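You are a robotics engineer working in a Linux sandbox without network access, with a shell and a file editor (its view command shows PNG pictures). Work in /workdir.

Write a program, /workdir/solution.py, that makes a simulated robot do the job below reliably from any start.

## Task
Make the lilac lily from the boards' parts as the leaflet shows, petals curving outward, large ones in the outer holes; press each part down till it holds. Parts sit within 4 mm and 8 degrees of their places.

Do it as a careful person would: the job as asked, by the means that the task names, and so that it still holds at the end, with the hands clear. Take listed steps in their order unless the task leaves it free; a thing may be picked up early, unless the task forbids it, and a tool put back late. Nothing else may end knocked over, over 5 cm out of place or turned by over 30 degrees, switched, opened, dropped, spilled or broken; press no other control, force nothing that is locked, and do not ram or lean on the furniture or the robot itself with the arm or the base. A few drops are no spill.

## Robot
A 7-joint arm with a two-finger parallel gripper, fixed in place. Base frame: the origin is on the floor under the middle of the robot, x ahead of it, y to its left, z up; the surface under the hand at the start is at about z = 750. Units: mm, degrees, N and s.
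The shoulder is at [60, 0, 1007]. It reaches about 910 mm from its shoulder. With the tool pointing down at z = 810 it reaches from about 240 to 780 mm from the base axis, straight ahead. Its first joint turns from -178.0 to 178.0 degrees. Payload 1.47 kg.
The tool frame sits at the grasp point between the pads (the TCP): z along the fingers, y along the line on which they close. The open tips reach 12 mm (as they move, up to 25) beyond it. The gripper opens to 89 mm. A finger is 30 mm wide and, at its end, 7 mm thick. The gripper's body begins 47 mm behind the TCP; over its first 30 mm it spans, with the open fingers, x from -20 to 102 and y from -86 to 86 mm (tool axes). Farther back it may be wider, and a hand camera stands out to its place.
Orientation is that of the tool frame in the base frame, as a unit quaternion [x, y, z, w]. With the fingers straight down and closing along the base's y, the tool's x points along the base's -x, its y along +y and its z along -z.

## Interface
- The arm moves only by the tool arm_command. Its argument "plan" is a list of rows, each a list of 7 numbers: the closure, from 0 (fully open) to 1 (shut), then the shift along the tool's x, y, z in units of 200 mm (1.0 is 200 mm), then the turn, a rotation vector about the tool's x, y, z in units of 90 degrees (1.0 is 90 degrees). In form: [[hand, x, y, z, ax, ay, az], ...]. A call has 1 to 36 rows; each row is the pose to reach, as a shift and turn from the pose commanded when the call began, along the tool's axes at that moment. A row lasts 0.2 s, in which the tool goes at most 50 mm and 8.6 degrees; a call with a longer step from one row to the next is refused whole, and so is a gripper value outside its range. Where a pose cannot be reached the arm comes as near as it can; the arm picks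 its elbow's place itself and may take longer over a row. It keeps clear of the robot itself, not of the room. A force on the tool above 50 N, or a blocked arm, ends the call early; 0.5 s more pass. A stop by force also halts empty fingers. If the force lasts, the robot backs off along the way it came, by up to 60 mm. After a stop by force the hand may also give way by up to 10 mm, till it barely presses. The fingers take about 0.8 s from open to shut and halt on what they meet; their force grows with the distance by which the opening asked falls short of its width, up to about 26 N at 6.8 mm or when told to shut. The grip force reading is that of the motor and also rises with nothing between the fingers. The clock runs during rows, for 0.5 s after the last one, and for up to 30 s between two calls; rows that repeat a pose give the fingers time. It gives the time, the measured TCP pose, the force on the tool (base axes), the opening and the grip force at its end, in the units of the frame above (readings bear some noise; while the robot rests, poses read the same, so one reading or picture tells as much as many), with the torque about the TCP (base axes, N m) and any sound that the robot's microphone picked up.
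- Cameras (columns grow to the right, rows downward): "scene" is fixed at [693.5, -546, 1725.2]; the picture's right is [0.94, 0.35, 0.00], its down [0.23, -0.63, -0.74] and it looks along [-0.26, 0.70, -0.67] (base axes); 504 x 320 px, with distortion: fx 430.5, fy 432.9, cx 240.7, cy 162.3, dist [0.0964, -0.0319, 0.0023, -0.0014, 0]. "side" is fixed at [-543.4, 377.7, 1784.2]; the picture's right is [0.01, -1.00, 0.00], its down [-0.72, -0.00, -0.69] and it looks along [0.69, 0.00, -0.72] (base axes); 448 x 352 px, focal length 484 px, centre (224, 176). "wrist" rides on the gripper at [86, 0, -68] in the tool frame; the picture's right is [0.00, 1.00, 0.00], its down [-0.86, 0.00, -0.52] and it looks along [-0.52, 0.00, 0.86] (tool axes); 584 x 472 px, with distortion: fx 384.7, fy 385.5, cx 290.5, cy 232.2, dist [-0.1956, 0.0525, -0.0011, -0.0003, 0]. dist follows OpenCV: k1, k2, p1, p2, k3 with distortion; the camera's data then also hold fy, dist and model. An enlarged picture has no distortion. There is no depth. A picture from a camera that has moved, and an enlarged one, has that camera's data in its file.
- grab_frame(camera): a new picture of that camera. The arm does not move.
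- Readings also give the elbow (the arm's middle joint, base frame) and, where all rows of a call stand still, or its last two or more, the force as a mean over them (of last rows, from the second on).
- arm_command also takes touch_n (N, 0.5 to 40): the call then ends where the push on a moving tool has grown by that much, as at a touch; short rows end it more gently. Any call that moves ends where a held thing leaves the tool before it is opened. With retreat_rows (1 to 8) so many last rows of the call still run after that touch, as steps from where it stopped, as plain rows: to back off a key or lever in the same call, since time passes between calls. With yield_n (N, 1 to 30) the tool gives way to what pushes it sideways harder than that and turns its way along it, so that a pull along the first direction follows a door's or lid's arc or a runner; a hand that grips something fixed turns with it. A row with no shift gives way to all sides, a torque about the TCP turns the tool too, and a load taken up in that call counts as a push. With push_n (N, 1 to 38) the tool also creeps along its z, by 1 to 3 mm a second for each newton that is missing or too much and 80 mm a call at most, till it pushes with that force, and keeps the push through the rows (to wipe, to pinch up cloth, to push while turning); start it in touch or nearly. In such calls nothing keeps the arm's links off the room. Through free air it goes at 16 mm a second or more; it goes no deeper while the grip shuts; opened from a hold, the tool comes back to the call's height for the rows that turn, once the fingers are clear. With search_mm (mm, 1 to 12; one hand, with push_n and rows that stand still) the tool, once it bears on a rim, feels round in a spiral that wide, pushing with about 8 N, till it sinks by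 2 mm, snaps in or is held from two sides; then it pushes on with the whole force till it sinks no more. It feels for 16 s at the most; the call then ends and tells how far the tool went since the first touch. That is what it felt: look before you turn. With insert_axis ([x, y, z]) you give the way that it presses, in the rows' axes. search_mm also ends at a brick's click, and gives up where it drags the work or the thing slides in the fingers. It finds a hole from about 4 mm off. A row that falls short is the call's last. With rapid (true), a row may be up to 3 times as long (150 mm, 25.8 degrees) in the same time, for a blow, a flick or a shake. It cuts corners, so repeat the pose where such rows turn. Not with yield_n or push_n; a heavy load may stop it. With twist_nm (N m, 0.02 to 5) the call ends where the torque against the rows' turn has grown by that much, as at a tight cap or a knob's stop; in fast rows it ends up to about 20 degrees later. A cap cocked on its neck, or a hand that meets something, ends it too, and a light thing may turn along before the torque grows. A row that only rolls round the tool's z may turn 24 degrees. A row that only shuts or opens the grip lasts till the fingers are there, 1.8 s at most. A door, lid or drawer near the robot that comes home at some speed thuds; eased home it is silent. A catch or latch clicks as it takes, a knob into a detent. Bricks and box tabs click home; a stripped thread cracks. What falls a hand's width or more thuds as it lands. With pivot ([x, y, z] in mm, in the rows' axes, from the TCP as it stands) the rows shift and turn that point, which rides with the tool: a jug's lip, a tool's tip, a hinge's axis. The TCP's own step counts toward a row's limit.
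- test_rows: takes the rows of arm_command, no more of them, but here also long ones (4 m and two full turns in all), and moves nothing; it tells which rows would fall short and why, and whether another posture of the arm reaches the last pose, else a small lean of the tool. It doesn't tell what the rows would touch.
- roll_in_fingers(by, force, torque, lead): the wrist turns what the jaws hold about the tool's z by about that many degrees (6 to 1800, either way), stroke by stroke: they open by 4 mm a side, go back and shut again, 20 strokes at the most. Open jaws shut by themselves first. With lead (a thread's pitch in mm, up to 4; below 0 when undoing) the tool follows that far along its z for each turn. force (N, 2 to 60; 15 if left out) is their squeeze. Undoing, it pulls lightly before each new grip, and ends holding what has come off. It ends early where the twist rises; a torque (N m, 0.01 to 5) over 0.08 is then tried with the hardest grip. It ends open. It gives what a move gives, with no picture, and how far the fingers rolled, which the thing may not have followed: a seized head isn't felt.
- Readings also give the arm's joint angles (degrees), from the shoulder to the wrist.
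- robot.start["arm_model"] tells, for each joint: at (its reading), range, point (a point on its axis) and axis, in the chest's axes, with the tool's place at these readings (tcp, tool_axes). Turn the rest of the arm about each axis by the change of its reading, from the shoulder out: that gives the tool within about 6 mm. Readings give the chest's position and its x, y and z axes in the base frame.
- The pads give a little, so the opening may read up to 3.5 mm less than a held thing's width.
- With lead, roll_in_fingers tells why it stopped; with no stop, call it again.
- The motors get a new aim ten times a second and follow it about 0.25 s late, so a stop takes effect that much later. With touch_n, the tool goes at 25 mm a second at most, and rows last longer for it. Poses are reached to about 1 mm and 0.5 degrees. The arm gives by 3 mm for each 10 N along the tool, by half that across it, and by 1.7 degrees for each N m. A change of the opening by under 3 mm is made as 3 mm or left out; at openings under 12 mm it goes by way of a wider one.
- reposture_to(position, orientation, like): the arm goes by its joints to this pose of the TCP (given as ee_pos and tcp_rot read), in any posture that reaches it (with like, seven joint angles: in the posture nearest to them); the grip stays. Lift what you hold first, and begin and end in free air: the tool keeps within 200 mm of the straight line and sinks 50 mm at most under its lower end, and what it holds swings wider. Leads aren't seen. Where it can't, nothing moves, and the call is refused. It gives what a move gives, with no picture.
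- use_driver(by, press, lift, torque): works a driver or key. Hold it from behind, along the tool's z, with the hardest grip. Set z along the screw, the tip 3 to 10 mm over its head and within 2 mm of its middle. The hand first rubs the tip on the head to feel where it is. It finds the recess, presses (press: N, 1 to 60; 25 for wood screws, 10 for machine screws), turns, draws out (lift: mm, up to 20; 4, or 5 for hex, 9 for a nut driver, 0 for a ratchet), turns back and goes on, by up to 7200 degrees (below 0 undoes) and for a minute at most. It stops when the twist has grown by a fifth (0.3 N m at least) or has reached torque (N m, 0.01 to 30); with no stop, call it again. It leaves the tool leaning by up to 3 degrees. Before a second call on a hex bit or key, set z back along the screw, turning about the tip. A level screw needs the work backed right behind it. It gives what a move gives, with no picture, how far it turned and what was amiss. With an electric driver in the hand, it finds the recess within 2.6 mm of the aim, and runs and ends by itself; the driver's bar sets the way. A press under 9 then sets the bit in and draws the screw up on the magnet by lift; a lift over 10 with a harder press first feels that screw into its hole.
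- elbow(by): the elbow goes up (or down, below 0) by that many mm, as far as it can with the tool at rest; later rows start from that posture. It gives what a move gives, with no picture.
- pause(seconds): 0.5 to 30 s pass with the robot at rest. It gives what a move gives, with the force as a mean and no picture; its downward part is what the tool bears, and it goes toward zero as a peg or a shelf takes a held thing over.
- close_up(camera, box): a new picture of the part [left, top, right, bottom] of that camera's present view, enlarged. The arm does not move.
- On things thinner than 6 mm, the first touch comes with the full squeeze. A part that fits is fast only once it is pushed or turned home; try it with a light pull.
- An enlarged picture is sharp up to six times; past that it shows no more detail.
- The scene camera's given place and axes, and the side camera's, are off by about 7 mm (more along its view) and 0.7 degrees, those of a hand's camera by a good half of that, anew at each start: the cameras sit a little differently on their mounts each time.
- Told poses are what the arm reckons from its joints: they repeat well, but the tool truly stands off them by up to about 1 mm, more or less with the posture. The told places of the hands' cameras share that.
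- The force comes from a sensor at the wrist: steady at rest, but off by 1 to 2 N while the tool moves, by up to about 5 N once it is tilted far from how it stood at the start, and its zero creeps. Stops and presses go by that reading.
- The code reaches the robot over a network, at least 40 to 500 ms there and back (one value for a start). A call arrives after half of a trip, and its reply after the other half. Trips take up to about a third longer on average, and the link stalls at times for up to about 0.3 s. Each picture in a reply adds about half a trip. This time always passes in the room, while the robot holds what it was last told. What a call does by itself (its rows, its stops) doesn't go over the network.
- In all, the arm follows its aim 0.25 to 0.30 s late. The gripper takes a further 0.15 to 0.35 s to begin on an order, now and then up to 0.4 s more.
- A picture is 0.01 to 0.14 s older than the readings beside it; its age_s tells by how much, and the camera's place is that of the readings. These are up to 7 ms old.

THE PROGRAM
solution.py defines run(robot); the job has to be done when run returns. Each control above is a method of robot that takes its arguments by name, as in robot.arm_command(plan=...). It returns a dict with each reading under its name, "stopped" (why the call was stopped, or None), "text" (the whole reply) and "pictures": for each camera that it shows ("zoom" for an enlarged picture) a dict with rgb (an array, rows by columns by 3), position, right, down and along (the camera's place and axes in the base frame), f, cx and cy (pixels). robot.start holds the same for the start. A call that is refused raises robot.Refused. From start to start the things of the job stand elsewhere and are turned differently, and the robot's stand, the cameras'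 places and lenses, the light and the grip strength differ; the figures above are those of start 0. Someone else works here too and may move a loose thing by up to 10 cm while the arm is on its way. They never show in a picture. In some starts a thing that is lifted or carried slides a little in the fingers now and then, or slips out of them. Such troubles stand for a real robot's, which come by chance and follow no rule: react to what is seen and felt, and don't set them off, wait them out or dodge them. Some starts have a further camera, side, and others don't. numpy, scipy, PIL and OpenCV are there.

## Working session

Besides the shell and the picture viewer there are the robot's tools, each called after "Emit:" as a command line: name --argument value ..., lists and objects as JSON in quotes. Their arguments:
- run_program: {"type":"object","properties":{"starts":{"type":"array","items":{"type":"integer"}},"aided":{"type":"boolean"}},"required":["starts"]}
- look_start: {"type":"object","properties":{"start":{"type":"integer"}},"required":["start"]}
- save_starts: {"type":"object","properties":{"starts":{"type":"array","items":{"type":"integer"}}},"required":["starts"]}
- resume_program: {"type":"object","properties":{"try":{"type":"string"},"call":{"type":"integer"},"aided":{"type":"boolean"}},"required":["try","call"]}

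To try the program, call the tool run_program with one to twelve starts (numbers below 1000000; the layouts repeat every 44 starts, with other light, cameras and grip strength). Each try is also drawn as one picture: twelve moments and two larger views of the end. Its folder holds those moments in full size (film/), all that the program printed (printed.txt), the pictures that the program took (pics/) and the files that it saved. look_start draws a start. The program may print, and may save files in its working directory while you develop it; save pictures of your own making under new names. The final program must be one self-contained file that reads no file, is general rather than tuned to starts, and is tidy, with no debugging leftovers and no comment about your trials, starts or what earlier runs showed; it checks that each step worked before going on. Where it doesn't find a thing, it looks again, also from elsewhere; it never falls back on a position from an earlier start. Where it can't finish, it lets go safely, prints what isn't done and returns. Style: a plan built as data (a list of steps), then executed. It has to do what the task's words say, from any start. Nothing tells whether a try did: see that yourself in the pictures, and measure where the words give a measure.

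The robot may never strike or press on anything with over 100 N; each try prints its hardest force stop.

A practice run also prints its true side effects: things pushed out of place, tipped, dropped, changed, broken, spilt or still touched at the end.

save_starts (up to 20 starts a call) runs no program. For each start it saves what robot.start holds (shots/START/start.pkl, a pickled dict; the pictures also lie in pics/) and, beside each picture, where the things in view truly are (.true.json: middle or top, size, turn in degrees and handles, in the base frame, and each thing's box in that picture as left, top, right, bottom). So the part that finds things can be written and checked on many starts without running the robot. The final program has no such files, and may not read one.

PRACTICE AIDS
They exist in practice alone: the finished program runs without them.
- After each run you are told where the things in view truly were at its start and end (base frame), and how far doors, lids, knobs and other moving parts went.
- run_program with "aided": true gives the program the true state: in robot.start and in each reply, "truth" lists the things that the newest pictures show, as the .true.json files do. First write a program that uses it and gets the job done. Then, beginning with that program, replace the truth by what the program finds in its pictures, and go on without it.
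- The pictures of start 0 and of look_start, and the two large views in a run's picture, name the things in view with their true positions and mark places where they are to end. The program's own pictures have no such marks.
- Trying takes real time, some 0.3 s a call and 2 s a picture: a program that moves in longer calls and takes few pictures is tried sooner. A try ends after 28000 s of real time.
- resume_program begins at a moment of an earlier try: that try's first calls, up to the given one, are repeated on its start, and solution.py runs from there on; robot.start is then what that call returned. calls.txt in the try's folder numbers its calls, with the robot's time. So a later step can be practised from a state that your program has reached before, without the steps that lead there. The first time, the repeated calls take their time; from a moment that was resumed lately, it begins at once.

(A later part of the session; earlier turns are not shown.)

```bash
cd /workdir && cat src/0* src/1* src/2*
```

```text
"""Builds the chenille lily: stem, leaf pair, calyx, large petals, small petals, stamens.

Every thing is found by fitting its shape to the pictures of all the cameras. A part that cannot go
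home in the grip that it can be picked up with is first stood up elsewhere and gripped anew.
Poses are 4 x 4 matrices in the base frame; units are mm, degrees and N.
"""
import re
from collections import namedtuple
from contextlib import suppress
from functools import cached_property, lru_cache
from heapq import heappop, heappush
from itertools import product, takewhile, zip_longest

import cv2
import numpy as np
from scipy.spatial import cKDTree
from scipy.spatial.transform import Rotation

# ---------------------------------------------------------------- geometry

TABLE = 750.0
X, Y, Z = np.eye(3)


def length(v):
    return np.linalg.norm(v, axis=-1)


def unit(v):
    return np.asarray(v, float) / (length(v)[..., None] + 1e-12)


def spin(axis, degrees):
    """The turn about axis 0, 1 or 2; an array of angles gives an array of poses."""
    a = np.radians(np.asarray(degrees, float))
    i, j = (axis + 1) % 3, (axis + 2) % 3
    pose = np.zeros(a.shape + (4, 4))
    pose[..., axis, axis] = pose[..., 3, 3] = 1
    pose[..., i, i] = pose[..., j, j] = np.cos(a)
    pose[..., j, i] = np.sin(a)
    pose[..., i, j] = -pose[..., j, i]
    return pose


def shift(offset):
    return frame(np.eye(3), offset)


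def frame(axes, origin=(0, 0, 0)):
    pose = np.eye(4)
    pose[:3, :3], pose[:3, 3] = axes, origin
    return pose


def twist(motion):
    """The pose for a shift (first three numbers) and a rotation vector (last three)."""
    return frame(Rotation.from_rotvec(motion[3:6], degrees=True).as_matrix(), motion[:3])


def untwist(pose):
    return np.r_[pose[:3, 3], Rotation.from_matrix(pose[:3, :3]).as_rotvec(degrees=True)]


def about(point, motion):
    return shift(point) @ motion @ shift(-np.asarray(point))


def aligning(a, b):
    """The least turn that takes direction a to direction b."""
    axis = np.cross(a, b) + 1e-9 * X
    return twist(np.r_[0, 0, 0, unit(axis) * between(a, b)])


def between(a, b):
    return np.degrees(np.arccos(np.clip((unit(a) * unit(b)).sum(-1), -1, 1)))


def turn_between(a, b):
    trace = (a[..., :3, :3] * b[..., :3, :3]).sum((-1, -2))
    return np.degrees(np.arccos(np.clip((trace - 1) / 2, -1, 1)))


def heading(v):
    return np.degrees(np.arctan2(v[..., 1], v[..., 0]))


def wrap(degrees, period=360):
    return (degrees + period / 2) % period - period / 2


def apply(pose, points):
    return np.asarray(points) @ pose[:3, :3].T + pose[:3, 3]


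inverse = np.linalg.inv

# ---------------------------------------------------------------- the robot's shape

SHOULDER = np.array([60.0, 0, 1007])
UPPER_ARM = np.array([52.5, 0, 293])
FOREARM = np.array([-77.5, 0, 342.5])
HAND = np.array([-76, 0, 246.8])
JOINT_LOW = np.array([-130, -55, -100, 32, -172, -78, -172])
JOINT_HIGH = np.array([160, 105, 100, 162, 172, 145, 172])
OPEN = 88.8
CAMERA = shift([86.5, 0, -68]) @ spin(1, -31.1) @ spin(2, 90)


def forward(q):
    """The tool's pose, the elbow and the wrist for joint angles q, or for an array of them."""
    q = np.moveaxis(np.asarray(q, float), -1, 0)
    elbow = shift(SHOULDER) @ spin(2, q[0]) @ spin(1, q[1]) @ spin(2, q[2]) @ shift(UPPER_ARM)
    wrist = elbow @ spin(1, q[3]) @ shift(FOREARM)
    tool = wrist @ spin(2, q[4]) @ spin(1, q[5]) @ shift(HAND) @ spin(2, q[6] + 180)
    return tool, elbow[..., :3, 3], wrist[..., :3, 3]


def postures(tool):
    """Joint angles that reach a pose, sampled over the last joint."""
    q7 = np.arange(-164.0, 165, 2)
    hand = tool @ spin(2, -180 - q7)
    reach = tool[:3, 3] - hand[:, :3, :3] @ HAND - SHOULDER
    bend = (length(reach) ** 2 - UPPER_ARM @ UPPER_ARM - FOREARM @ FOREARM) / (
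        2 * length(UPPER_ARM) * length(FOREARM))
    q7, hand, reach, bend = (a[abs(bend) < 1] for a in (q7, hand, reach, bend))
    if not len(q7):
        return np.zeros((0, 7))
    q4 = np.degrees(np.arccos(bend)) + between(UPPER_ARM, FOREARM)
    in_forearm = spin(1, -q4)[:, :3, :3] @ UPPER_ARM + FOREARM
    in_hand = np.einsum("nji,nj->ni", hand[:, :3, :3], reach)
    cosine = in_forearm[:, 2] / np.hypot(in_hand[:, 0], in_hand[:, 2])
    found = []
    for wrist_side in (1, -1):
        q6 = wrap(np.degrees(wrist_side * np.arccos(cosine.clip(-1, 1))
                             - np.arctan2(in_hand[:, 0], in_hand[:, 2])))
        q5 = wrap(heading(in_forearm)
                  - heading(np.einsum("nij,nj->ni", spin(1, q6)[:, :3, :3], in_hand)))
        upper = hand @ spin(1, -q6) @ spin(2, -q5) @ spin(1, -q4)
        for side in (1, -1):
            q1, q2 = heading(side * upper[:, :3, 2]), side * between(upper[:, :3, 2], Z)
            q3 = heading(side * upper[:, 2, :2] * [-1, 1])
            found.append(np.c_[q1, q2, q3, q4, q5, q6, q7][abs(cosine) < 1])
    q = np.vstack(found)
    return q[((q > JOINT_LOW) & (q < JOINT_HIGH)).all(1) & (q[:, 5] > 8)]


def awkwardness(q):
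    """A cost that is low with the elbow up, the wrist bent down and the joints well inside their ranges."""
    room = np.minimum(q - JOINT_LOW, JOINT_HIGH - q)
    return (0.5 * abs(q[..., 2]) + 0.1 * abs(q[..., 4]) + 2 * (22 - q[..., 5]).clip(0, 30)
            + (18 - room).clip(0).sum(-1))


def track(q, goal):
    """The joint angles that a straight move from q to the goal ends in, or None."""
    for _ in range(25):
        poses = forward(q + 0.01 * np.eye(8, 7, -1))[0]
        error = untwist(inverse(poses[0]) @ goal) / [17, 17, 17, 1, 1, 1]
        if length(error) < 0.03:
            return q if ((q > JOINT_LOW) & (q < JOINT_HIGH)).all() else None
        change = inverse(poses[0]) @ poses[1:] * 100
        slope = np.c_[change[:, :3, 3] / 17, np.degrees(change[:, [2, 0, 1], [1, 2, 0]])]
        step = slope @ np.linalg.solve(slope.T @ slope + 1e-4 * np.eye(6), error)
        q = q + step * min(1, 8 / abs(step).max())
    return None


def tip_depth(opening):
    return np.sqrt(55 ** 2 - (min(opening, OPEN) / 2 - 8.2) ** 2) - 30.2


def hand_boxes(opening):
    """The +y half of the hand as boxes in the tool frame, each with the room that it is given."""
    y, z = opening / 2, tip_depth(opening)
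    boxes = np.array([
        [-15, y, z - 38, 15, y + 6.5, z, 0],                  # pad
        [-8, y + 6, z - 42, 8, y + 13.5, z - 7, 0],           # finger
        [-14, y + 2, z - 75, 14, y + 20, z - 40, 1],          # knuckles
        [-12, y + 2, z - 75, 12, y + 28, z - 51, 1],
        [-7, 20, z - 98, 7, 0.8 * y + 55, z - 60, 2],         # outer link
        [-26, -50, -80, 26, 50, -47, 3],                      # body
        [-37, -52, -160, 37, 52, -80, 6],
        [-57, -22, -128, 0, 22, -80, 6],                      # plug
        [72, -17, -85, 101, 17, -57, 4],                      # camera
        [0, -17, -125, 114, 17, -76, 4]])
    return boxes[:, :3], boxes[:, 3:6], boxes[:, 6]


def hand_corners(opening):
    """The corners of the hand's boxes, by side and box; the last four of each are toward +x."""
    low, high, _ = hand_boxes(opening)
    half = np.array([list(product(*zip(a - [2, 0.5, 2], b + 2))) for a, b in zip(low, high)])
    return np.array([half, half * [1, -1, 1]])


def arm_balls(q):
    """Balls (x, y, z, radius) that cover the arm."""
    tool, elbow, wrist = forward(q)
    chain = np.c_[[apply(tool, -170 * Z), apply(tool, -245 * Z), wrist, elbow, SHOULDER, SHOULDER / 2],
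                  [58, 62, 75, 105, 105, 130]]
    return np.linspace(chain[:-1], chain[1:], 10).reshape(-1, 4)

# ---------------------------------------------------------------- shapes

class Shape:
    """A body made of convex pieces, with points all over its skin and holes in its top."""

    def __init__(self):
        self.corners = np.zeros((0, 3))
        self.pieces = []
        self.skin = np.zeros((0, 3))
        self.holes = np.zeros((0, 3))

    def add(self, grid, skin):
        index = len(self.corners) + np.arange(grid.size // 3).reshape(grid.shape[:-1])
        self.corners = np.vstack([self.corners, grid.reshape(-1, 3)])
        skin = np.vstack([self.skin, skin.reshape(-1, 3)])
        self.skin = skin[np.unique(np.round(skin / 2.5), axis=0, return_index=True)[1]]
        self.middle = self.skin.mean(0)
        return index

    def box(self, low, high, spacing=4):
        ticks = [np.linspace(a, b, int((b - a) / spacing) + 2) for a, b in zip(low, high)]
        grid = np.stack(np.meshgrid(*ticks), -1).reshape(-1, 3)
        outside = (grid == high).any(1) | (grid == low)[:, :2].any(1)
        corners = np.array(list(product(*map(np.linspace, low, high, (5, 5, 2)))))
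        self.pieces.append(self.add(corners, grid[outside]))
        return self

    def turned(self, profile, sides=16):
        """A body of revolution about z from (radius, height) pairs."""
        def rings(radius, height, count):
            a = np.arange(count) * 2 * np.pi / count
            return np.stack([np.outer(radius, np.cos(a)), np.outer(radius, np.sin(a)),
                             np.outer(height, np.ones(count))], -1)

        radius, height = np.array(profile, float).T
        capped = np.c_[np.r_[0, radius, 0], np.r_[height[0], height, height[-1]]]
        fine = np.vstack([np.linspace(a, b, int(length(b - a) / 4) + 2)
                          for a, b in zip(capped, capped[1:])])
        index = self.add(rings(radius * 2 / (1 + np.cos(np.pi / sides)), height, sides),
                         rings(*fine.T, sides))
        self.pieces += [index[k:k + 2].ravel() for k in range(len(radius) - 1)]
        return self

    def blade(self, blade, yaw=0):
        """A curved, cupped blade with round edges that grows upward and toward +y."""
        spine, normal = blade_spine(blade)
        width, across = np.array(blade.widths), np.linspace(-1, 1, 5)
        cup = blade.cup[0] * width + blade.cup[1] * width ** 2 / 10
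        sheet = (spine[:, None] + np.outer(width, across)[..., None] * X
                 + np.outer(cup, across ** 2)[..., None] * normal[:, None])
        a = np.arange(8)[:, None] * np.pi / 4
        pile = 1.04 * blade.pile * (np.cos(a) * X + np.sin(a) * normal[:, None, None])
        grid = apply(spin(2, yaw), sheet[:, :, None] + pile)
        index = self.add(grid, np.vstack([grid, (grid[1:] + grid[:-1]) / 2])[:, :, ::2])
        self.pieces += [index[k:k + 2, j:j + 2].ravel()
                        for k in range(len(width) - 1) for j in range(4)]
        return self

    def drilled(self, holes):
        self.holes = np.array(holes, float)
        return self

    def sample(self, count):
        """So many points, spread evenly over the skin."""
        chosen, distance = [], length(self.skin - self.middle)
        for _ in range(count):
            chosen.append(self.skin[distance.argmax()])
            reach = length(self.skin - chosen[-1])
            distance = np.minimum(distance, reach) if len(chosen) > 1 else reach
        return np.array(chosen)


Blade = namedtuple("Blade", "root length bend pile cup widths")


def blade_spine(blade):
    """Points along a blade's middle line, and the normals of its inner face there."""
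    t = np.linspace(0, 1, 2 * len(blade.widths) - 1)
    lean = np.radians(np.polyval(blade.bend, t))
    steps = np.c_[0 * t, np.sin(lean), np.cos(lean)][1::2] * blade.length / (len(blade.widths) - 1)
    spine = np.cumsum(np.vstack([np.r_[0, blade.root], steps]), 0)
    return spine, np.c_[0 * t, -np.cos(lean), np.sin(lean)][::2]


LARGE_BLADE = Blade((-0.57, 22.23), 89.97, (66.87, 20.77, 23.71), 2.36, (0.31, 0.03),
                    (1.7, 5.7, 9.1, 11.9, 14.3, 15.5, 15.9, 16.2, 16.1, 14.8, 12.3, 8.0, 1.3))
SMALL_BLADE = Blade((-0.1, 23.6), 76.23, (83.29, -13.64, 9.53), 2.45, (0.36, -0.04),
                    (1.7, 4.2, 6.4, 8.1, 9.8, 10.7, 10.9, 11.0, 11.0, 10.0, 8.4, 5.3, 0.8))
LEAF_BLADE = Blade((7.49, 4.0), 63.16, (44.64, 7.47, 59.24), 2.5, (0, 0.29),
                   (0, 2.9, 4.7, 6.4, 7.9, 8.6, 8.9, 9.0, 8.9, 8.0, 6.6, 4.3, 0.6))
PEG = [(1.9, 0), (2.7, 1), (2.7, 9), (2.7, 18.6), (3.9, 19.2), (3.9, 21.2), (2.7, 22)]


# ---------------------------------------------------------------- the things of the job

def lilac(view):
    r, g, b = view.channels
    return (r + b > 2.22 * g + 4) & (b > 0.93 * r)


def green(view):
    r, g, b = view.channels
    return (r + b < 1.58 * g - 2) & (r < 0.87 * g)


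def wood(view):
    r, g, b = view.channels
    return (r - b > 0.34 * g + 3) & (r > 1.06 * g) & (r < 1.8 * g)


def greyness(view):
    """The brightness of pixels that have no colour, else 0."""
    r, g, b = view.channels
    return g * ((abs(r - b) < 0.29 * g) & (abs(r + b - 2 * g) < 0.2 * g))


def pale(view):
    return greyness(view) > np.clip(1.8 * np.percentile(view.channels[1], 15), 65, 110)


def white(view):
    """Slender things that are grey or white and brighter than the table around them, or lilac."""
    grey, size = greyness(view), min(250, int(50 * view.scale))
    ground = cv2.medianBlur(grey.astype(np.uint8), size | 1)
    found = ((grey > 1.3 * ground + 5) & (grey > 45) | lilac(view)).astype(np.uint8)
    brush = cv2.getStructuringElement(cv2.MORPH_ELLIPSE, (size // 17 | 3,) * 2)
    return cv2.morphologyEx(cv2.medianBlur(found, 3), cv2.MORPH_CLOSE, brush)


def ring(radius, first, height):
    return [apply(spin(2, first + yaw), [radius, 0, height]) for yaw in (0, 120, 240)]


def board():
    return Shape().box((-120, -75, 0), (120, 75, 8), 5)


# How far a thing may be from where it is thought to be: shifts, turns, squash.
LOOSE = (15, 15, 15, 20, 20, 20, 0)
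FLAT = (15, 15, 0.1, 0.05, 0.05, 10, 0)
SETTLED = (0.3, 0.3, 0.2, 0.02, 0.02, 0.5, 0)
UNTURNED = (0.3, 0.3, 0.2, 0.02, 0.02, 0, 0)
NUDGED = (1, 1, 1, 3, 3, 3, 0)
SHIFTED = (3, 3, 3, 0.5, 0.5, 0.5, 0)
GRIPPED = (1, 0.7, 2, 3, 3, 3, 0.03)
CARRIED = (1, 0.3, 2, 0.1, 3, 0.1, 0.03)

# likely: the share of its outline that has to match for a thing to count as seen.
Kind = namedtuple("Kind", "name colour shape freedom likely", defaults=[0.45])
HOLDER = Kind("holder", pale, Shape().turned([(55, 10), (55, 15), (54, 16), (13, 16), (13, 50)], 64)
              .drilled([(0, 0, 47.5)]), FLAT)
PETAL_BOARD = Kind("petal board", wood, board().box((-87, 3, 8), (87, 27, 26))
                   .box((-87, -57, 8), (87, -33, 26))
                   .drilled(list(product((-75, 0, 75), (15, -45), [24.5]))), FLAT)
STEM_BOARD = Kind("stem board", wood, board().box((-97, 23, 8), (-73, 47, 36))
                  .box((58, -52, 8), (82, -28, 26)).box((33, 36, 8), (37, 40, 24))
                  .box((-12, -37, 8), (-8, -33, 24))
                  .drilled([(-85, 35, 34.5), (70, -40, 24.5)]), FLAT)
STEM = Kind("stem", green, Shape().turned([(3, 0), (3, 25), (3, 53), (6, 59), (6, 75), (3, 75.1),
                                           (3, 95), (3, 115), (3, 139), (2.2, 140)]), LOOSE)
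LEAVES = Kind("leaf pair", green, Shape().turned([(7, 0), (7, 10), (7, 20)], 24)
              .blade(LEAF_BLADE, 90).blade(LEAF_BLADE, -90).drilled([(0, 0, 18.5)]), LOOSE)
CALYX = Kind("calyx", green, Shape().turned([(7.5, 0), (7.5, 10), (23, 18), (23, 38)], 40)
             .drilled(ring(16.5, 90, 36.5) + ring(10.5, 30, 36.5) + [(0, 0, 36.5)]), LOOSE)
LARGE = Kind("large petal", lilac, Shape().turned(PEG).blade(LARGE_BLADE), LOOSE)
SMALL = Kind("small petal", lilac, Shape().turned(PEG).blade(SMALL_BLADE), LOOSE)
STAMENS = Kind("stamen bunch", white,
               Shape().turned(PEG + [(3, 40), (3, 56), (9.5, 92), (10, 100), (8, 104)]), LOOSE, 0.3)


class Thing:
    """One thing of a kind. Between the fingers of `tool` it is squashed to `scale`."""

    def __init__(self, kind, pose, tool=np.eye(4), scale=1.0):
        self.kind, self.pose, self.tool, self.scale = kind, pose, tool, scale

    def follow(self, tool):
        self.pose, self.tool = tool @ inverse(self.tool) @ self.pose, tool

    @property
    def squash(self):
        return self.tool @ np.diag([1, self.scale, 1, 1]) @ inverse(self.tool)

    @property
    def placing(self):
        return self.squash @ self.pose

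    @property
    def foot(self):
        """The pose of its lower end, which a squash may shift and lean."""
        placing = self.placing
        return frame((aligning(self.pose[:3, 2], placing[:3, 2]) @ self.pose)[:3, :3], placing[:3, 3])

    @property
    def middle(self):
        return apply(self.pose, self.kind.shape.middle)

    @property
    def skin(self):
        return apply(self.placing, self.kind.shape.skin)

cat: 'src/0*': No such file or directory
```

```bash
cd /workdir && cat src/40* src/50*
```

```text
# ---------------------------------------------------------------- free space

AMPLE = 30      # more room than this is not looked for


class Setback(Exception):
    """Something did not go as planned, and can be tried again."""


class Stuck(Exception):
    """There is no way to go on."""


def hand_height(tool, opening):
    low, high, margin = hand_boxes(opening)
    up = tool[2, :3] * [1, -np.sign(tool[2, 1]), 1]
    return (tool[2, 3] + np.minimum(low * up, high * up).sum(1) - TABLE - 2 * margin).min()


class Space:
    """Tells how much room the hand, the arm and a carried part have among given points."""

    def __init__(self, points):
        self.points, self.columns = points, points.T.copy()
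        self.tree = cKDTree(points)

    def hand_gap(self, tool, opening, sweep=0, closing=False):
        """With sweep, also on the way in along the tool's z; with closing, also between the pads."""
        low, high, margin = hand_boxes(opening)
        low[:, 2] -= sweep
        if closing:
            low[0, 1] = -high[0, 1]
        x, y, z = tool[:3, :3].T @ self.columns - (tool[:3, 3] @ tool[:3, :3])[:, None]
        y = abs(y)
        near = (z < 25 + AMPLE) & (y < 95 + AMPLE) & (abs(x) < np.where(z < -14, 120, 15) + AMPLE)
        gaps = [np.maximum(low[:, k, None] - v[near], v[near] - high[:, k, None])
                for k, v in enumerate((x, y, z))]
        return (np.maximum(np.maximum(*gaps[:2]), gaps[2]) - margin[:, None]).min(initial=AMPLE)

    def hand_room(self, tool, opening, sweep=0, closing=False):
        height = hand_height(tool, opening)
        return height if height < 0 else min(height, self.hand_gap(tool, opening, sweep, closing))

    def way_out(self, tool, opening):
        """How far the hand has to draw back to be clear."""
        return next((back for back in range(20, 110, 10) if self.hand_gap(
            tool @ shift(-back * Z), opening, closing=True) > 13), 110)

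    def arm_room(self, q):
        tool, elbow, wrist = forward(q)
        centres = np.stack([tool[..., :3, 3] - back * tool[..., :3, 2] for back in (180, 245)]
                           + [wrist + t * (elbow - wrist) for t in np.linspace(0, 1, 6)], -2)
        reach = self.tree.query(centres, distance_upper_bound=120)[0]
        radii = np.r_[52, 55, 70, 60, 70, 80, 90, 90]
        return (np.minimum(reach, centres[..., 2] - TABLE - 15) - radii).min(-1)

    def part_gap(self, points):
        return self.tree.query(points, distance_upper_bound=40)[0].min(initial=40)

    def part_room(self, points):
        return min(self.part_gap(points), points[:, 2].min() - TABLE)

    def posture(self, tool, near, then=()):
        """Good joint angles for a pose, from which straight moves reach the poses that follow."""
        options = postures(tool)
        if len(options):
            options = options[self.arm_room(options) > 12]
        cost = awkwardness(options) + 0.1 * abs(options - near).sum(1)
        for q in options[cost.argsort()[:9:4]]:
            end = q
            for goal in then:
                end = track(end, goal)
                if end is None or self.arm_room(end) < 5 or abs(end - q).max() > 50:
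                    break
            else:
                return q
        return None

    def rooms(self, q, opening, load):
        """The room that arm, hand and load have, in one of the postures q after another."""
        for tool, room in zip(forward(q)[0], self.arm_room(q)):
            yield min(room, self.hand_room(tool, opening, closing=True),
                      AMPLE if load is None else self.part_room(apply(tool, load)))

    def narrowing(self, start, end, opening, load):
        """By how much the way between two postures is tighter than it should be so far from its ends."""
        span = abs(end - start).max()
        gone = np.linspace(0, span, int(span / 2.5) + 2)
        rooms = list(takewhile(lambda room: room > 1,
                               self.rooms(np.linspace(start, end, len(gone)), opening, load)))
        if len(rooms) < len(gone) or min(rooms) < min(rooms[0], rooms[-1], 17) - 2:
            return np.inf
        return (np.minimum(rooms[0] + gone, rooms[-1] + gone[::-1]).clip(0, AMPLE) - rooms).max()

    def route(self, start, end, opening, load=None, hazard=None):
        """Postures to go through, by the shortest way that has room and is safe for a load."""
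        anchors = np.unique(np.round([start, end, tucked(start), tucked(end)], 1), axis=0)
        stops = np.vstack([*map(detours, anchors)])
        stops = np.vstack([start, end, stops[[room > 12 for room in self.rooms(stops, opening, load)]]])
        legs = abs(stops[:, None] - stops).max(-1)
        if load is not None:
            legs *= 1 + hazard(stops[:, None], stops, load.mean(0)) / 30
        queue, reached = [(0, 0, [0], True)], set()
        while queue:
            outlook, cost, way, checked = heappop(queue)
            if way[-1] in reached:
                continue
            if not checked:
                narrowing = self.narrowing(*stops[way[-2:]], opening, load)
                if narrowing < 16:
                    heappush(queue, (outlook + 5 * narrowing, cost + 5 * narrowing, way, True))
            elif way[-1] == 1:
                return list(stops[way[1:]])
            else:
                reached.add(way[-1])
                for stop, leg in enumerate(legs[way[-1]] + 25):
                    rest = abs(stops[stop] - end).max() + 25 * (stop != 1)
                    heappush(queue, (cost + leg + rest, cost + leg, way + [stop], False))
        return None


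def detours(q):
    """Postures with the tool drawn back, aside, up or in from where it is, or the whole arm raised."""
    tool = forward(q)[0]
    inward = -unit(tool[:3, 3] * [1, 1, 0])
    offsets = [-80 * tool[:3, 2], *(spin(2, range(60, 360, 60))[:, :3, :3] @ inward * 80)]
    offsets += [max(0, TABLE + height - tool[2, 3]) * Z + way * inward
                for height, way in product((0, 170, 260, 370), (0, 70, 160, -70))]
    found = [track(q, shift(offset) @ tool) for offset in np.unique(np.round(offsets), axis=0)]
    raised = (q - np.outer((7, 18), np.eye(7)[1])).clip(JOINT_LOW)
    return [tucked(q), *raised] + [other for other in found if other is not None and other is not q]


def tucked(q):
    return np.array([heading(forward(q)[0][:3, 3] - SHOULDER), 0, 0, 90, 0, 90, q[6]])


# ---------------------------------------------------------------- the arm

class Arm:
    """The robot's controls, in poses of the base frame."""

    def __init__(self, robot):
        self.robot = robot
        self.snaps, self.snapped = 0, False
        self.read(robot.start, np.eye(4))
        self.asked = self.opening

    def read(self, reply, aim):
        self.reply = reply
        self.tool = frame(Rotation.from_quat(reply["tcp_rot"]).as_matrix(), reply["ee_pos"])
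        arrived = length((aim - self.tool)[:3, 3]) < 2.5 and turn_between(aim, self.tool) < 1.5
        self.aim = aim if arrived and not reply.get("stopped") else self.tool
        self.joints = np.array(reply["joint angles"], float)
        self.force = np.array(reply["ft_force"], float)
        self.opening, self.squeeze = reply["gripper_width"], reply["gripper_force"]
        for sound in re.findall("snap|pop", str(reply.get("heard"))):
            self.snapped = sound == "snap"
            self.snaps += 1 if self.snapped else -1

    def rows(self, motions, **options):
        closure = float(np.clip(1 - self.asked / OPEN, 0, 1))
        plan = [[closure, *(motion / [200, 200, 200, 90, 90, 90]).tolist()] for motion in motions]
        self.read(self.robot.arm_command(plan=plan, **options), self.aim @ twist(motions[-1]))
        return not self.reply["stopped"]

    def fingers(self, opening):
        if opening != self.asked:
            self.asked = opening
            self.rows(np.zeros((1, 6)))

    def move(self, goal, step=30, **options):
        """Goes straight to a pose, by so many mm a row; tells whether nothing stopped it."""
        motion = untwist(inverse(self.aim) @ goal)
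        count = int(min(36, max(length(motion[:3]) / step, length(motion[3:]) / 7.5) + 1))
        return self.rows(np.outer(np.arange(1, count + 1) / count, motion), **options)

    def move_by(self, offset, step=30, **options):
        return self.move(shift(offset) @ self.aim, step, **options)

    def press(self, force, unloaded, **options):
        """Presses down, then eases off; `unloaded` is the upward force that is read in free air."""
        self.rows(np.zeros((6, 6)), push_n=float(np.clip(force + unloaded, 1, 38)),
                  insert_axis=(-self.tool[2, :3]).tolist(), **options)
        for _ in range(4):
            if self.force[2] - unloaded > 4:
                self.move_by((self.force[2] - unloaded) / 3.2 * Z)
        self.aim = self.tool

    def swing(self, q, splits=2):
        """Goes by the joints, in halves where the whole way is too curved or is refused."""
        if abs(q - self.joints).max() < 0.5:
            return True
        tools = forward(np.linspace(self.joints, q, 15))[0]
        path, goal = tools[:, :3, 3], tools[-1]
        sag = min(path[0, 2], path[-1, 2]) - path[:, 2].min()
        bow = length(path - np.linspace(path[0], path[-1], 15)).max()
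        if sag < 35 and bow < 150:
            try:
                self.read(self.robot.reposture_to(
                    position=goal[:3, 3].tolist(), like=q.tolist(),
                    orientation=Rotation.from_matrix(goal[:3, :3]).as_quat().tolist()), goal)
                return not self.reply["stopped"]
            except self.robot.Refused:
                pass
        if not splits:
            end = track(self.joints, goal)
            return end is not None and abs(end - q).max() < 20 and self.move(goal, 45)
        return self.swing((self.joints + q) / 2, splits - 1) and self.swing(q, splits - 1)


class Camera:
    """Takes views with one of the robot's cameras."""

    def __init__(self, arm, name):
        self.arm, self.name, self.lens = arm, name, arm.robot.start["pictures"][name]
        self.fixed = name != "wrist"
        self.mount = np.eye(4)
        self.doubt = np.array((8, 8, 15, 1, 1, 1) if self.fixed else (4, 4, 6, 0.5, 0.5, 0.5))

    @property
    def told(self):
        return camera_pose(self.lens) if self.fixed else self.arm.tool @ CAMERA

    def box_around(self, points):
        lens, size = self.lens, np.array(self.lens["rgb"].shape[1::-1])
        seen = apply(inverse(self.told @ self.mount), points)
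        rays = (seen[:, :2] / np.maximum(seen[:, 2:], 1)).clip(-1, 1)
        bulge = np.polyval([*lens.get("dist", [0, 0])[1::-1], 1], length(rays) ** 2)
        pixels = (rays * bulge[:, None] * lens["f"] + [lens["cx"], lens["cy"]]).clip(0, size)
        half = (np.ptp(pixels, axis=0) / 2 + (8 if self.fixed else 45)).clip(size / 12, size / 2)
        middle = ((pixels.min(0) + pixels.max(0)) / 2).clip(half, size - half)
        return np.r_[middle - half, middle + half].astype(int).tolist()

    def view(self, points, screens=np.zeros((0, 4))):
        """A view enlarged to the points; `screens` are balls that may stand in the way."""
        arm = self.arm
        reply = arm.robot.close_up(camera=self.name, box=self.box_around(points))
        view = View(reply["pictures"]["zoom"], self.told, self.mount, points.mean(0))
        view.mark_hand(arm.tool, hand_corners(arm.opening)[:, :None if self.fixed else 4])
        if self.fixed:
            view.mark_balls(np.vstack([arm_balls(arm.joints), screens]))
        return view


# ---------------------------------------------------------------- what is on the table

def board_pattern(x, y):
    return 2 * ((abs(x) < 120) & (abs(y) < 75)) - 1 * ((abs(x) < 140) & (abs(y) < 95))


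def holder_pattern(x, y):
    return 2 * (np.hypot(x, y) < 55) - 1 * (np.hypot(x, y) < 75)


def leaflet_pattern(x, y):
    return (y < 90) * (2 * ((abs(x) < 140 + 0.15 * y) & (y > 0)) - 1 * ((abs(x) < 175) & (y > -30)))


def within(centre, radius):
    return lambda points: length((points - centre)[..., :2]) < radius


def surroundings(point, radius):
    """Points that mark out a flat space around a point."""
    return np.vstack([point + spin(2, range(0, 360, 30))[:, :3, :3] @ [radius, 0, z] for z in (-20, 60)])


def viewpoints(point, distance, tool, views):
    """Tool poses that look at a point; those that are handy and unlike earlier views cost least."""
    bearing, elevation, roll = np.array(list(product(
        range(0, 360, 30), (82, 70, 58, 46, 34), range(0, 360, 30)))).T
    cameras = (shift(point) @ spin(2, bearing) @ spin(1, 270 - elevation) @ spin(2, roll)
               @ shift(-distance * Z))
    tools = cameras @ inverse(CAMERA)
    cost = between(tools[:, :3, 2], -Z) + 0.15 * turn_between(tools, tool)
    for view in views:
        cost += 4 * np.maximum(0, 48 - between(cameras[:, :3, 2], point - view.pose[:3, 3]))
    return zip(cost, tools)


def cheapest(options, judge, patience):
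    """Judges (cost, ...) options, cheap ones first, until so many have passed; returns the best."""
    passed = []
    for option in sorted(options, key=lambda option: option[0]):
        if len(passed) == patience or any(best.cost < option[0] + 3 for best in passed):
            break
        passed += filter(None, [judge(*option)])
    return min(passed, key=lambda best: best.cost, default=None)


Stance = namedtuple("Stance", "cost posture")

# In the frame of the row of boards (x to the right, y to the back): the room that is left to the craft
# supplies and the desk lamp around the work place, and the spots inside it where a part may be laid.
KEEP_OUT = np.vstack([Shape().box((-700, 215, 0), (800, 500, 45), 20).skin,
                      Shape().box((520, -130, 0), (800, 215, 45), 20).skin,
                      Shape().turned([(160, 290), (160, 480)], 48).skin[::7] + [-550, 270, 0]])
RESTING_SPOTS = np.array([(x, y, 0) for x, y in product(range(-480, 331, 30), range(-30, 141, 17))
                          if x > -290 or y < 60])
BLOOM = Shape().turned([(70, 90), (85, 270)], 32).skin[::3]     # the finished flower over its holder
NARROW = 25     # the opening of empty fingers where there is little room


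class Bench:
    """Keeps track of the things on the table, and takes the hand safely among them."""

    def __init__(self, robot, kinds):
        self.arm = Arm(robot)
        self.kinds = kinds
        self.wrist = Camera(self.arm, "wrist")
        self.fixed = [Camera(self.arm, name) for name in robot.start["pictures"] if name != "wrist"]
        self.cameras = [self.wrist, *self.fixed]
        self.things, self.flower, self.redone, self.scenes = [], [], [], []
        self.held = self.lost_at = self.row = None
        self.leaflet = self.keep_out = np.zeros((0, 3))
        tops = [camera.lens["position"] for camera in self.fixed]
        self.masts = np.vstack([np.linspace([*top[:2], TABLE], top, 60) for top in tops])

    def the(self, kind):
        return next(thing for thing in self.flower + self.things if thing.kind is kind)

    def loose_parts(self):
        return [thing for thing in self.things
                if thing.kind.freedom is LOOSE and thing not in self.flower]

    def pressed_parts(self):
        return [part for part in self.flower if part.kind not in (HOLDER, LEAVES)]

    def petals(self):
        return [part for part in self.flower if part.kind.colour is lilac]

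    def space(self, without=(), in_bloom=False):
        return Space(np.vstack([self.masts, self.leaflet, self.keep_out]
                               + [apply(thing.pose, BLOOM) for thing in self.flower[:in_bloom]]
                               + [thing.skin for thing in self.things if thing not in without]))

    def brink(self, points):
        """How far into the strip along the table's near edge a part may land that falls from the points."""
        local = apply(inverse(self.row), points)
        return (0.3 * local[..., 2] - local[..., 1] - 40).clip(0)

    def hazard(self, start, end, middle):
        """The same on average for a held part's middle, on the way between two postures."""
        tools = forward(np.linspace(start, end, 9))[0]
        return self.brink(tools[..., :3, :3] @ middle + tools[..., :3, 3]).mean(0)

    def travel(self, q):
        """Goes to a posture; tells whether there was a way."""
        arm = self.arm
        load = apply(inverse(self.held.tool), self.held.skin[::5]) if self.held else None
        space = self.space()
        if not self.held and arm.asked > NARROW + 10 and (
                space.hand_room(forward(q)[0], arm.opening) < 15
                or not space.route(arm.joints, q, arm.opening)):
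            arm.fingers(NARROW)

        def room(tool):
            posture = track(arm.joints, tool)
            return -np.inf if posture is None else next(space.rooms([posture], arm.opening, load))

        for _ in range(3):
            way = space.route(arm.joints, q, arm.opening, load, self.hazard)
            if way or room(arm.tool) > 15:
                break
            arm.move(max((shift(40 * unit(step)) @ arm.aim for step in (
                -arm.aim[:3, 2], Z, Z + X, Z - X, Z + Y, Z - Y)), key=room), 5, touch_n=5)
        if way and not all(arm.swing(posture) for posture in way):
            raise Setback("the arm was stopped on its way")
        return bool(way)

    def reaches(self, q):
        """Tries to go to a posture; tells whether the arm is there."""
        try:
            return q is not None and self.travel(q)
        except Setback:
            return False

    def open_wide(self):
        """Takes empty fingers out of the camera's view as far as there is room."""
        arm, space = self.arm, self.space()
        for opening in (OPEN, 65, 45):
            if not self.held and arm.asked < opening - 5 and space.hand_room(arm.tool, opening) > 6:
                arm.fingers(opening)

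    def views(self, points, cameras=None):
        """Views of the points as the arm stands, by all cameras unless some are named."""
        screens = np.c_[self.leaflet, np.full(len(self.leaflet), 12)]
        views = [camera.view(points, screens) for camera in cameras or self.cameras]
        if self.held:
            self.held.follow(self.arm.tool)
            for view in views:
                view.hidden |= cv2.dilate(view.silhouette(self.held), None,
                                          iterations=int(2 * view.scale) + 1)
        return views

    def look_at(self, point, distance, views=()):
        """The given views and, if the arm can take it, one more from another side."""
        arm, space = self.arm, self.space()

        def judge(cost, tool):
            if tool[2, 3] > TABLE + 150 and space.hand_room(tool, OPEN, closing=True) > 15:
                q = space.posture(tool, arm.joints)
                if q is not None and awkwardness(q) < 30:
                    return Stance(cost + 0.2 * abs(q - arm.joints).max(), q)

        stance = cheapest(viewpoints(point, distance, arm.tool, views), judge, 12)
        if stance and self.reaches(stance.posture):
            self.open_wide()
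            return [*views, *self.views(surroundings(point, distance), [self.wrist])]
        return list(views)

    def overview(self, bearings):
        views = []
        for bearing in sorted(bearings, reverse=bool(heading(self.arm.tool[:3, 3]) > 15)):
            camera = spin(2, bearing) @ shift([450, 0, TABLE + 480]) @ spin(1, 170) @ spin(2, -90)
            if self.reaches(self.space().posture(camera @ inverse(CAMERA), self.arm.joints)):
                views += self.views(surroundings(apply(camera, 480 * Z), 600), [self.wrist])
        return views

    def take_stock(self):
        """Finds the boards, the holder and the leaflet, then the parts around the boards."""
        for bearings in ((-22, 12, 46), (-45, -15, 15, 45, 75), (-60, -30, 0, 30, 60, 90)):
            views = self.overview(bearings)
            if self.find_furniture(views):
                break
        else:
            raise Setback("the boards, the holder and the leaflet were not all found")
        boards = sorted(self.things[:2], key=lambda b: length(b.middle - self.arm.tool[:3, 3]))
        surveys = []
        for board, other in (boards, boards[::-1]):
            surveys.append(self.survey(board.middle, 400))
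            views += surveys[-1] + self.views(np.vstack([other.skin, self.the(HOLDER).skin]), self.fixed)
        for board, survey in zip(boards, surveys):
            self.find_again(board, survey[:-len(self.fixed)])
        calibrate([self.wrist], [(self.things, [v for v in views if v.mount is self.wrist.mount])], 10)
        for camera in self.fixed:
            aim_roughly(camera.mount, boards, views)
        calibrate(self.cameras, [(self.things, views)], 10)
        for board, survey in zip(boards, surveys):
            for colour in (lilac,) if board.kind is PETAL_BOARD else (green, white):
                self.find_parts(colour, survey, board.middle, 270)
        self.align_cameras(self.things, views)

    def align_cameras(self, things, views):
        """Corrects the cameras' mounts by these views of the things, and by the earlier scenes."""
        calibrate(self.cameras, [*self.scenes, (things, views)], 3)
        self.scenes.append(([Thing(thing.kind, thing.pose) for thing in things], views))

    def find_furniture(self, views):
        """The petal board is to the left, the stem board to the right, the leaflet behind them."""
        in_reach, yaws = within(0, 850), range(0, 180, 4)
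        score, first = find_patch(views, wood, 8, board_pattern, yaws, in_reach)
        if score < 0.3:
            return False
        score, second = find_patch(views, wood, 8, board_pattern, yaws, lambda points: (
            within(first[:3, 3], 650)(points) & ~within(first[:3, 3], 280)(points)
            & in_reach(points) & ~within(0, 300)(points)))
        if score < 0.3:
            return False
        right, left = sorted([first, second], key=lambda pose: heading(pose[:3, 3]))
        row = shift((left + right)[:3, 3] / 2) @ spin(2, heading((right - left)[:3, 3]))
        score, holder = find_patch(views, pale, 16, holder_pattern, [0], within(row[:3, 3], 230))
        other_score, leaflet = find_patch(
            views, pale, 0, leaflet_pattern, heading(row[:3, 0]) + np.arange(-24, 25, 3),
            within(apply(row, 200 * Y), 220))
        if min(score, other_score) < 0.4:
            return False
        left, right = (pose @ spin(2, 180 * (pose[:3, 0] @ row[:3, 0] < 0)) for pose in (left, right))
        self.flower = [Thing(HOLDER, holder)]
        self.things = [Thing(PETAL_BOARD, left), Thing(STEM_BOARD, right), *self.flower]
        self.leaflet = apply(leaflet @ spin(0, -30), Shape().box((-152, -5, 0), (152, 10, 420), 12).skin)
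        self.row, self.keep_out = row, apply(row, KEEP_OUT)
        return True

    def survey(self, point, distance):
        """Three views from the wrist, then one from each fixed camera."""
        views = []
        for _ in range(3):
            views = self.look_at(point, distance, views)
        return views + self.views(surroundings(point, 0.6 * distance), self.fixed)

    def group(self, thing):
        """A thing and all that is fast to it."""
        fast = self.flower[:1] + self.pressed_parts()
        return fast if thing in fast else [thing]

    def confirm(self, base, views):
        """Refines the place of a board or of the flower; searches for it unless it is clearly there."""
        freedom = UNTURNED if base in self.flower else SETTLED
        if Fit(self.group(base), views, self.things, freedom).solve(4) < 0.55:
            self.glance_at(base)

    def find_again(self, base, views):
        """Searches for a board, or for the flower, around where it was."""
        moved = self.flower if base in self.flower else [base]
        base, before = moved[0], Fit(moved, views, self.things, SETTLED)
        before.equations(1)
        if before.match > 0.6:
            return
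        height, pattern = (16, holder_pattern) if base.kind is HOLDER else (8, board_pattern)
        yaws = heading(base.pose[:3, 0]) + np.arange(-44, 45, 4)
        score, found = find_patch(views, base.kind.colour, height, pattern, yaws,
                                  within(base.middle, 130))
        turns = range(-60, 61, 20) if len(moved) > 2 else [0]
        changes = [np.eye(4)] + [(shift((found - base.pose)[:3, 3]) @ about(base.middle, spin(2, yaw))
                                  if base.kind is HOLDER else found @ inverse(base.pose))
                                 for yaw in turns if score > 0.3]
        trials = [[Thing(thing.kind, change @ thing.pose) for thing in moved] for change in changes]
        others = [thing for thing in self.things if thing not in moved]
        best = max((Fit(trial, views, others + trial) for trial in trials), key=lambda fit: fit.solve(10))
        if best.match > base.kind.likely and best.matched > 1.2 * before.matched + 20:
            for thing, copy in zip(moved, best.things):
                thing.pose = copy.pose

    def glance_at(self, base, cameras=None):
        """Looks, as the arm stands, whether a board or the flower has been moved."""
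        group = self.group(base)
        points = np.vstack([surroundings(group[0].middle, 160), *(thing.skin for thing in group)])
        self.find_again(base, self.views(points, cameras))

    def forget(self, part):
        self.things.remove(part)
        self.flower = [thing for thing in self.flower if thing is not part]
        self.lost_at = part.middle

    def find_parts(self, colour, views, centre, radius):
        """Checks the known parts of a colour near a spot, and looks there for the missing ones."""
        for part in self.loose_parts():
            if part.kind.colour is colour and within(centre, radius)(part.middle):
                shown = coloured_share(views, colour, part.skin)[1] > 1
                if shown.mean() > 0.7 and Fit([part], views, self.things).solve() < part.kind.likely:
                    self.forget(part)
        stand = self.the(STEM_BOARD)
        for kind, hole in zip((STEM, STAMENS), stand.kind.shape.holes):
            part = Thing(kind, stand.pose @ shift([*hole[:2], 8]))
            if kind in self.missing(colour) and Fit([part], views, self.things).solve() > kind.likely:
                self.things.append(part)
        if self.missing(colour):
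            self.things += discover(self.missing(colour), views, centre, radius, self.things)

    def missing(self, colour):
        kinds = [kind for kind in self.kinds if kind.colour is colour]
        for thing in self.things:
            if thing.kind in kinds:
                kinds.remove(thing.kind)
        return kinds

    def look_again(self, colour, spot, distance=260):
        views = self.survey(spot, distance)
        if len(views) > 1:
            for base in self.things[:3]:
                if within(spot, 130)(base.skin).mean() > 0.3:
                    self.find_again(base, views)
            self.find_parts(colour, views, spot, 0.6 * distance)

    def locate(self, kind):
        """The loose parts of a kind. If none is known, searches ever farther afield."""
        home, other = self.the(PETAL_BOARD), self.the(STEM_BOARD)
        if kind.colour is not lilac:
            home, other = other, home
        spots = [] if self.lost_at is None else [self.lost_at]
        spots += [home.middle, self.the(HOLDER).middle,
                  *apply(home.pose, list(product((-150, 150), (110, -110), [0]))), other.middle]
        for spot in spots:
            if not any(part.kind is kind for part in self.loose_parts()):
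                self.look_again(kind.colour, np.r_[spot[:2], TABLE + 20], 330)
        return [part for part in self.loose_parts() if part.kind is kind]

    def add_fast(self, part, pose):
        """Takes a part that has snapped in into the flower, and has a look at it there."""
        part.pose = pose
        self.flower.append(part)
        if part.kind is CALYX:
            views = self.survey(part.middle, 190)
            best_fit(part, [pose], views, self.things)
            self.align_cameras(self.flower, views)
        elif part in self.petals() and self.misfit(part, self.views(surroundings(part.middle, 75))) > 1:
            self.review()

    def misfit(self, part, views):
        """How far a part is seen to be from its place; over 1 is clearly too far."""
        seen, others = Thing(part.kind, part.pose), [thing for thing in self.things if thing is not part]
        match = Fit([seen], views, others).solve()
        return max(turn_between(seen.pose, part.pose) / 10, length(seen.middle - part.middle) / 7,
                   2.5 - 5 * match)

    def needs_review(self):
        """Whether a petal has been heard to pop out."""
        return self.arm.snaps < len(self.pressed_parts()) and bool(self.petals())

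    def review(self):
        """Looks at the petals from several sides. Those out of place count as loose again; after a
        pop, so does the one that fits worst, among those that have been done anew least often."""
        centre = self.the(CALYX).middle + 30 * Z
        views = self.survey(centre, 260)
        self.find_again(self.the(HOLDER), views)
        misfits = {petal: self.misfit(petal, views) - self.redone.count(petal) for petal in self.petals()}
        for petal in sorted(misfits, key=misfits.get, reverse=True):
            if misfits[petal] > 1 or self.needs_review():
                self.flower.remove(petal)
                self.redone.append(petal)
        self.find_parts(lilac, views, centre, 120)
```

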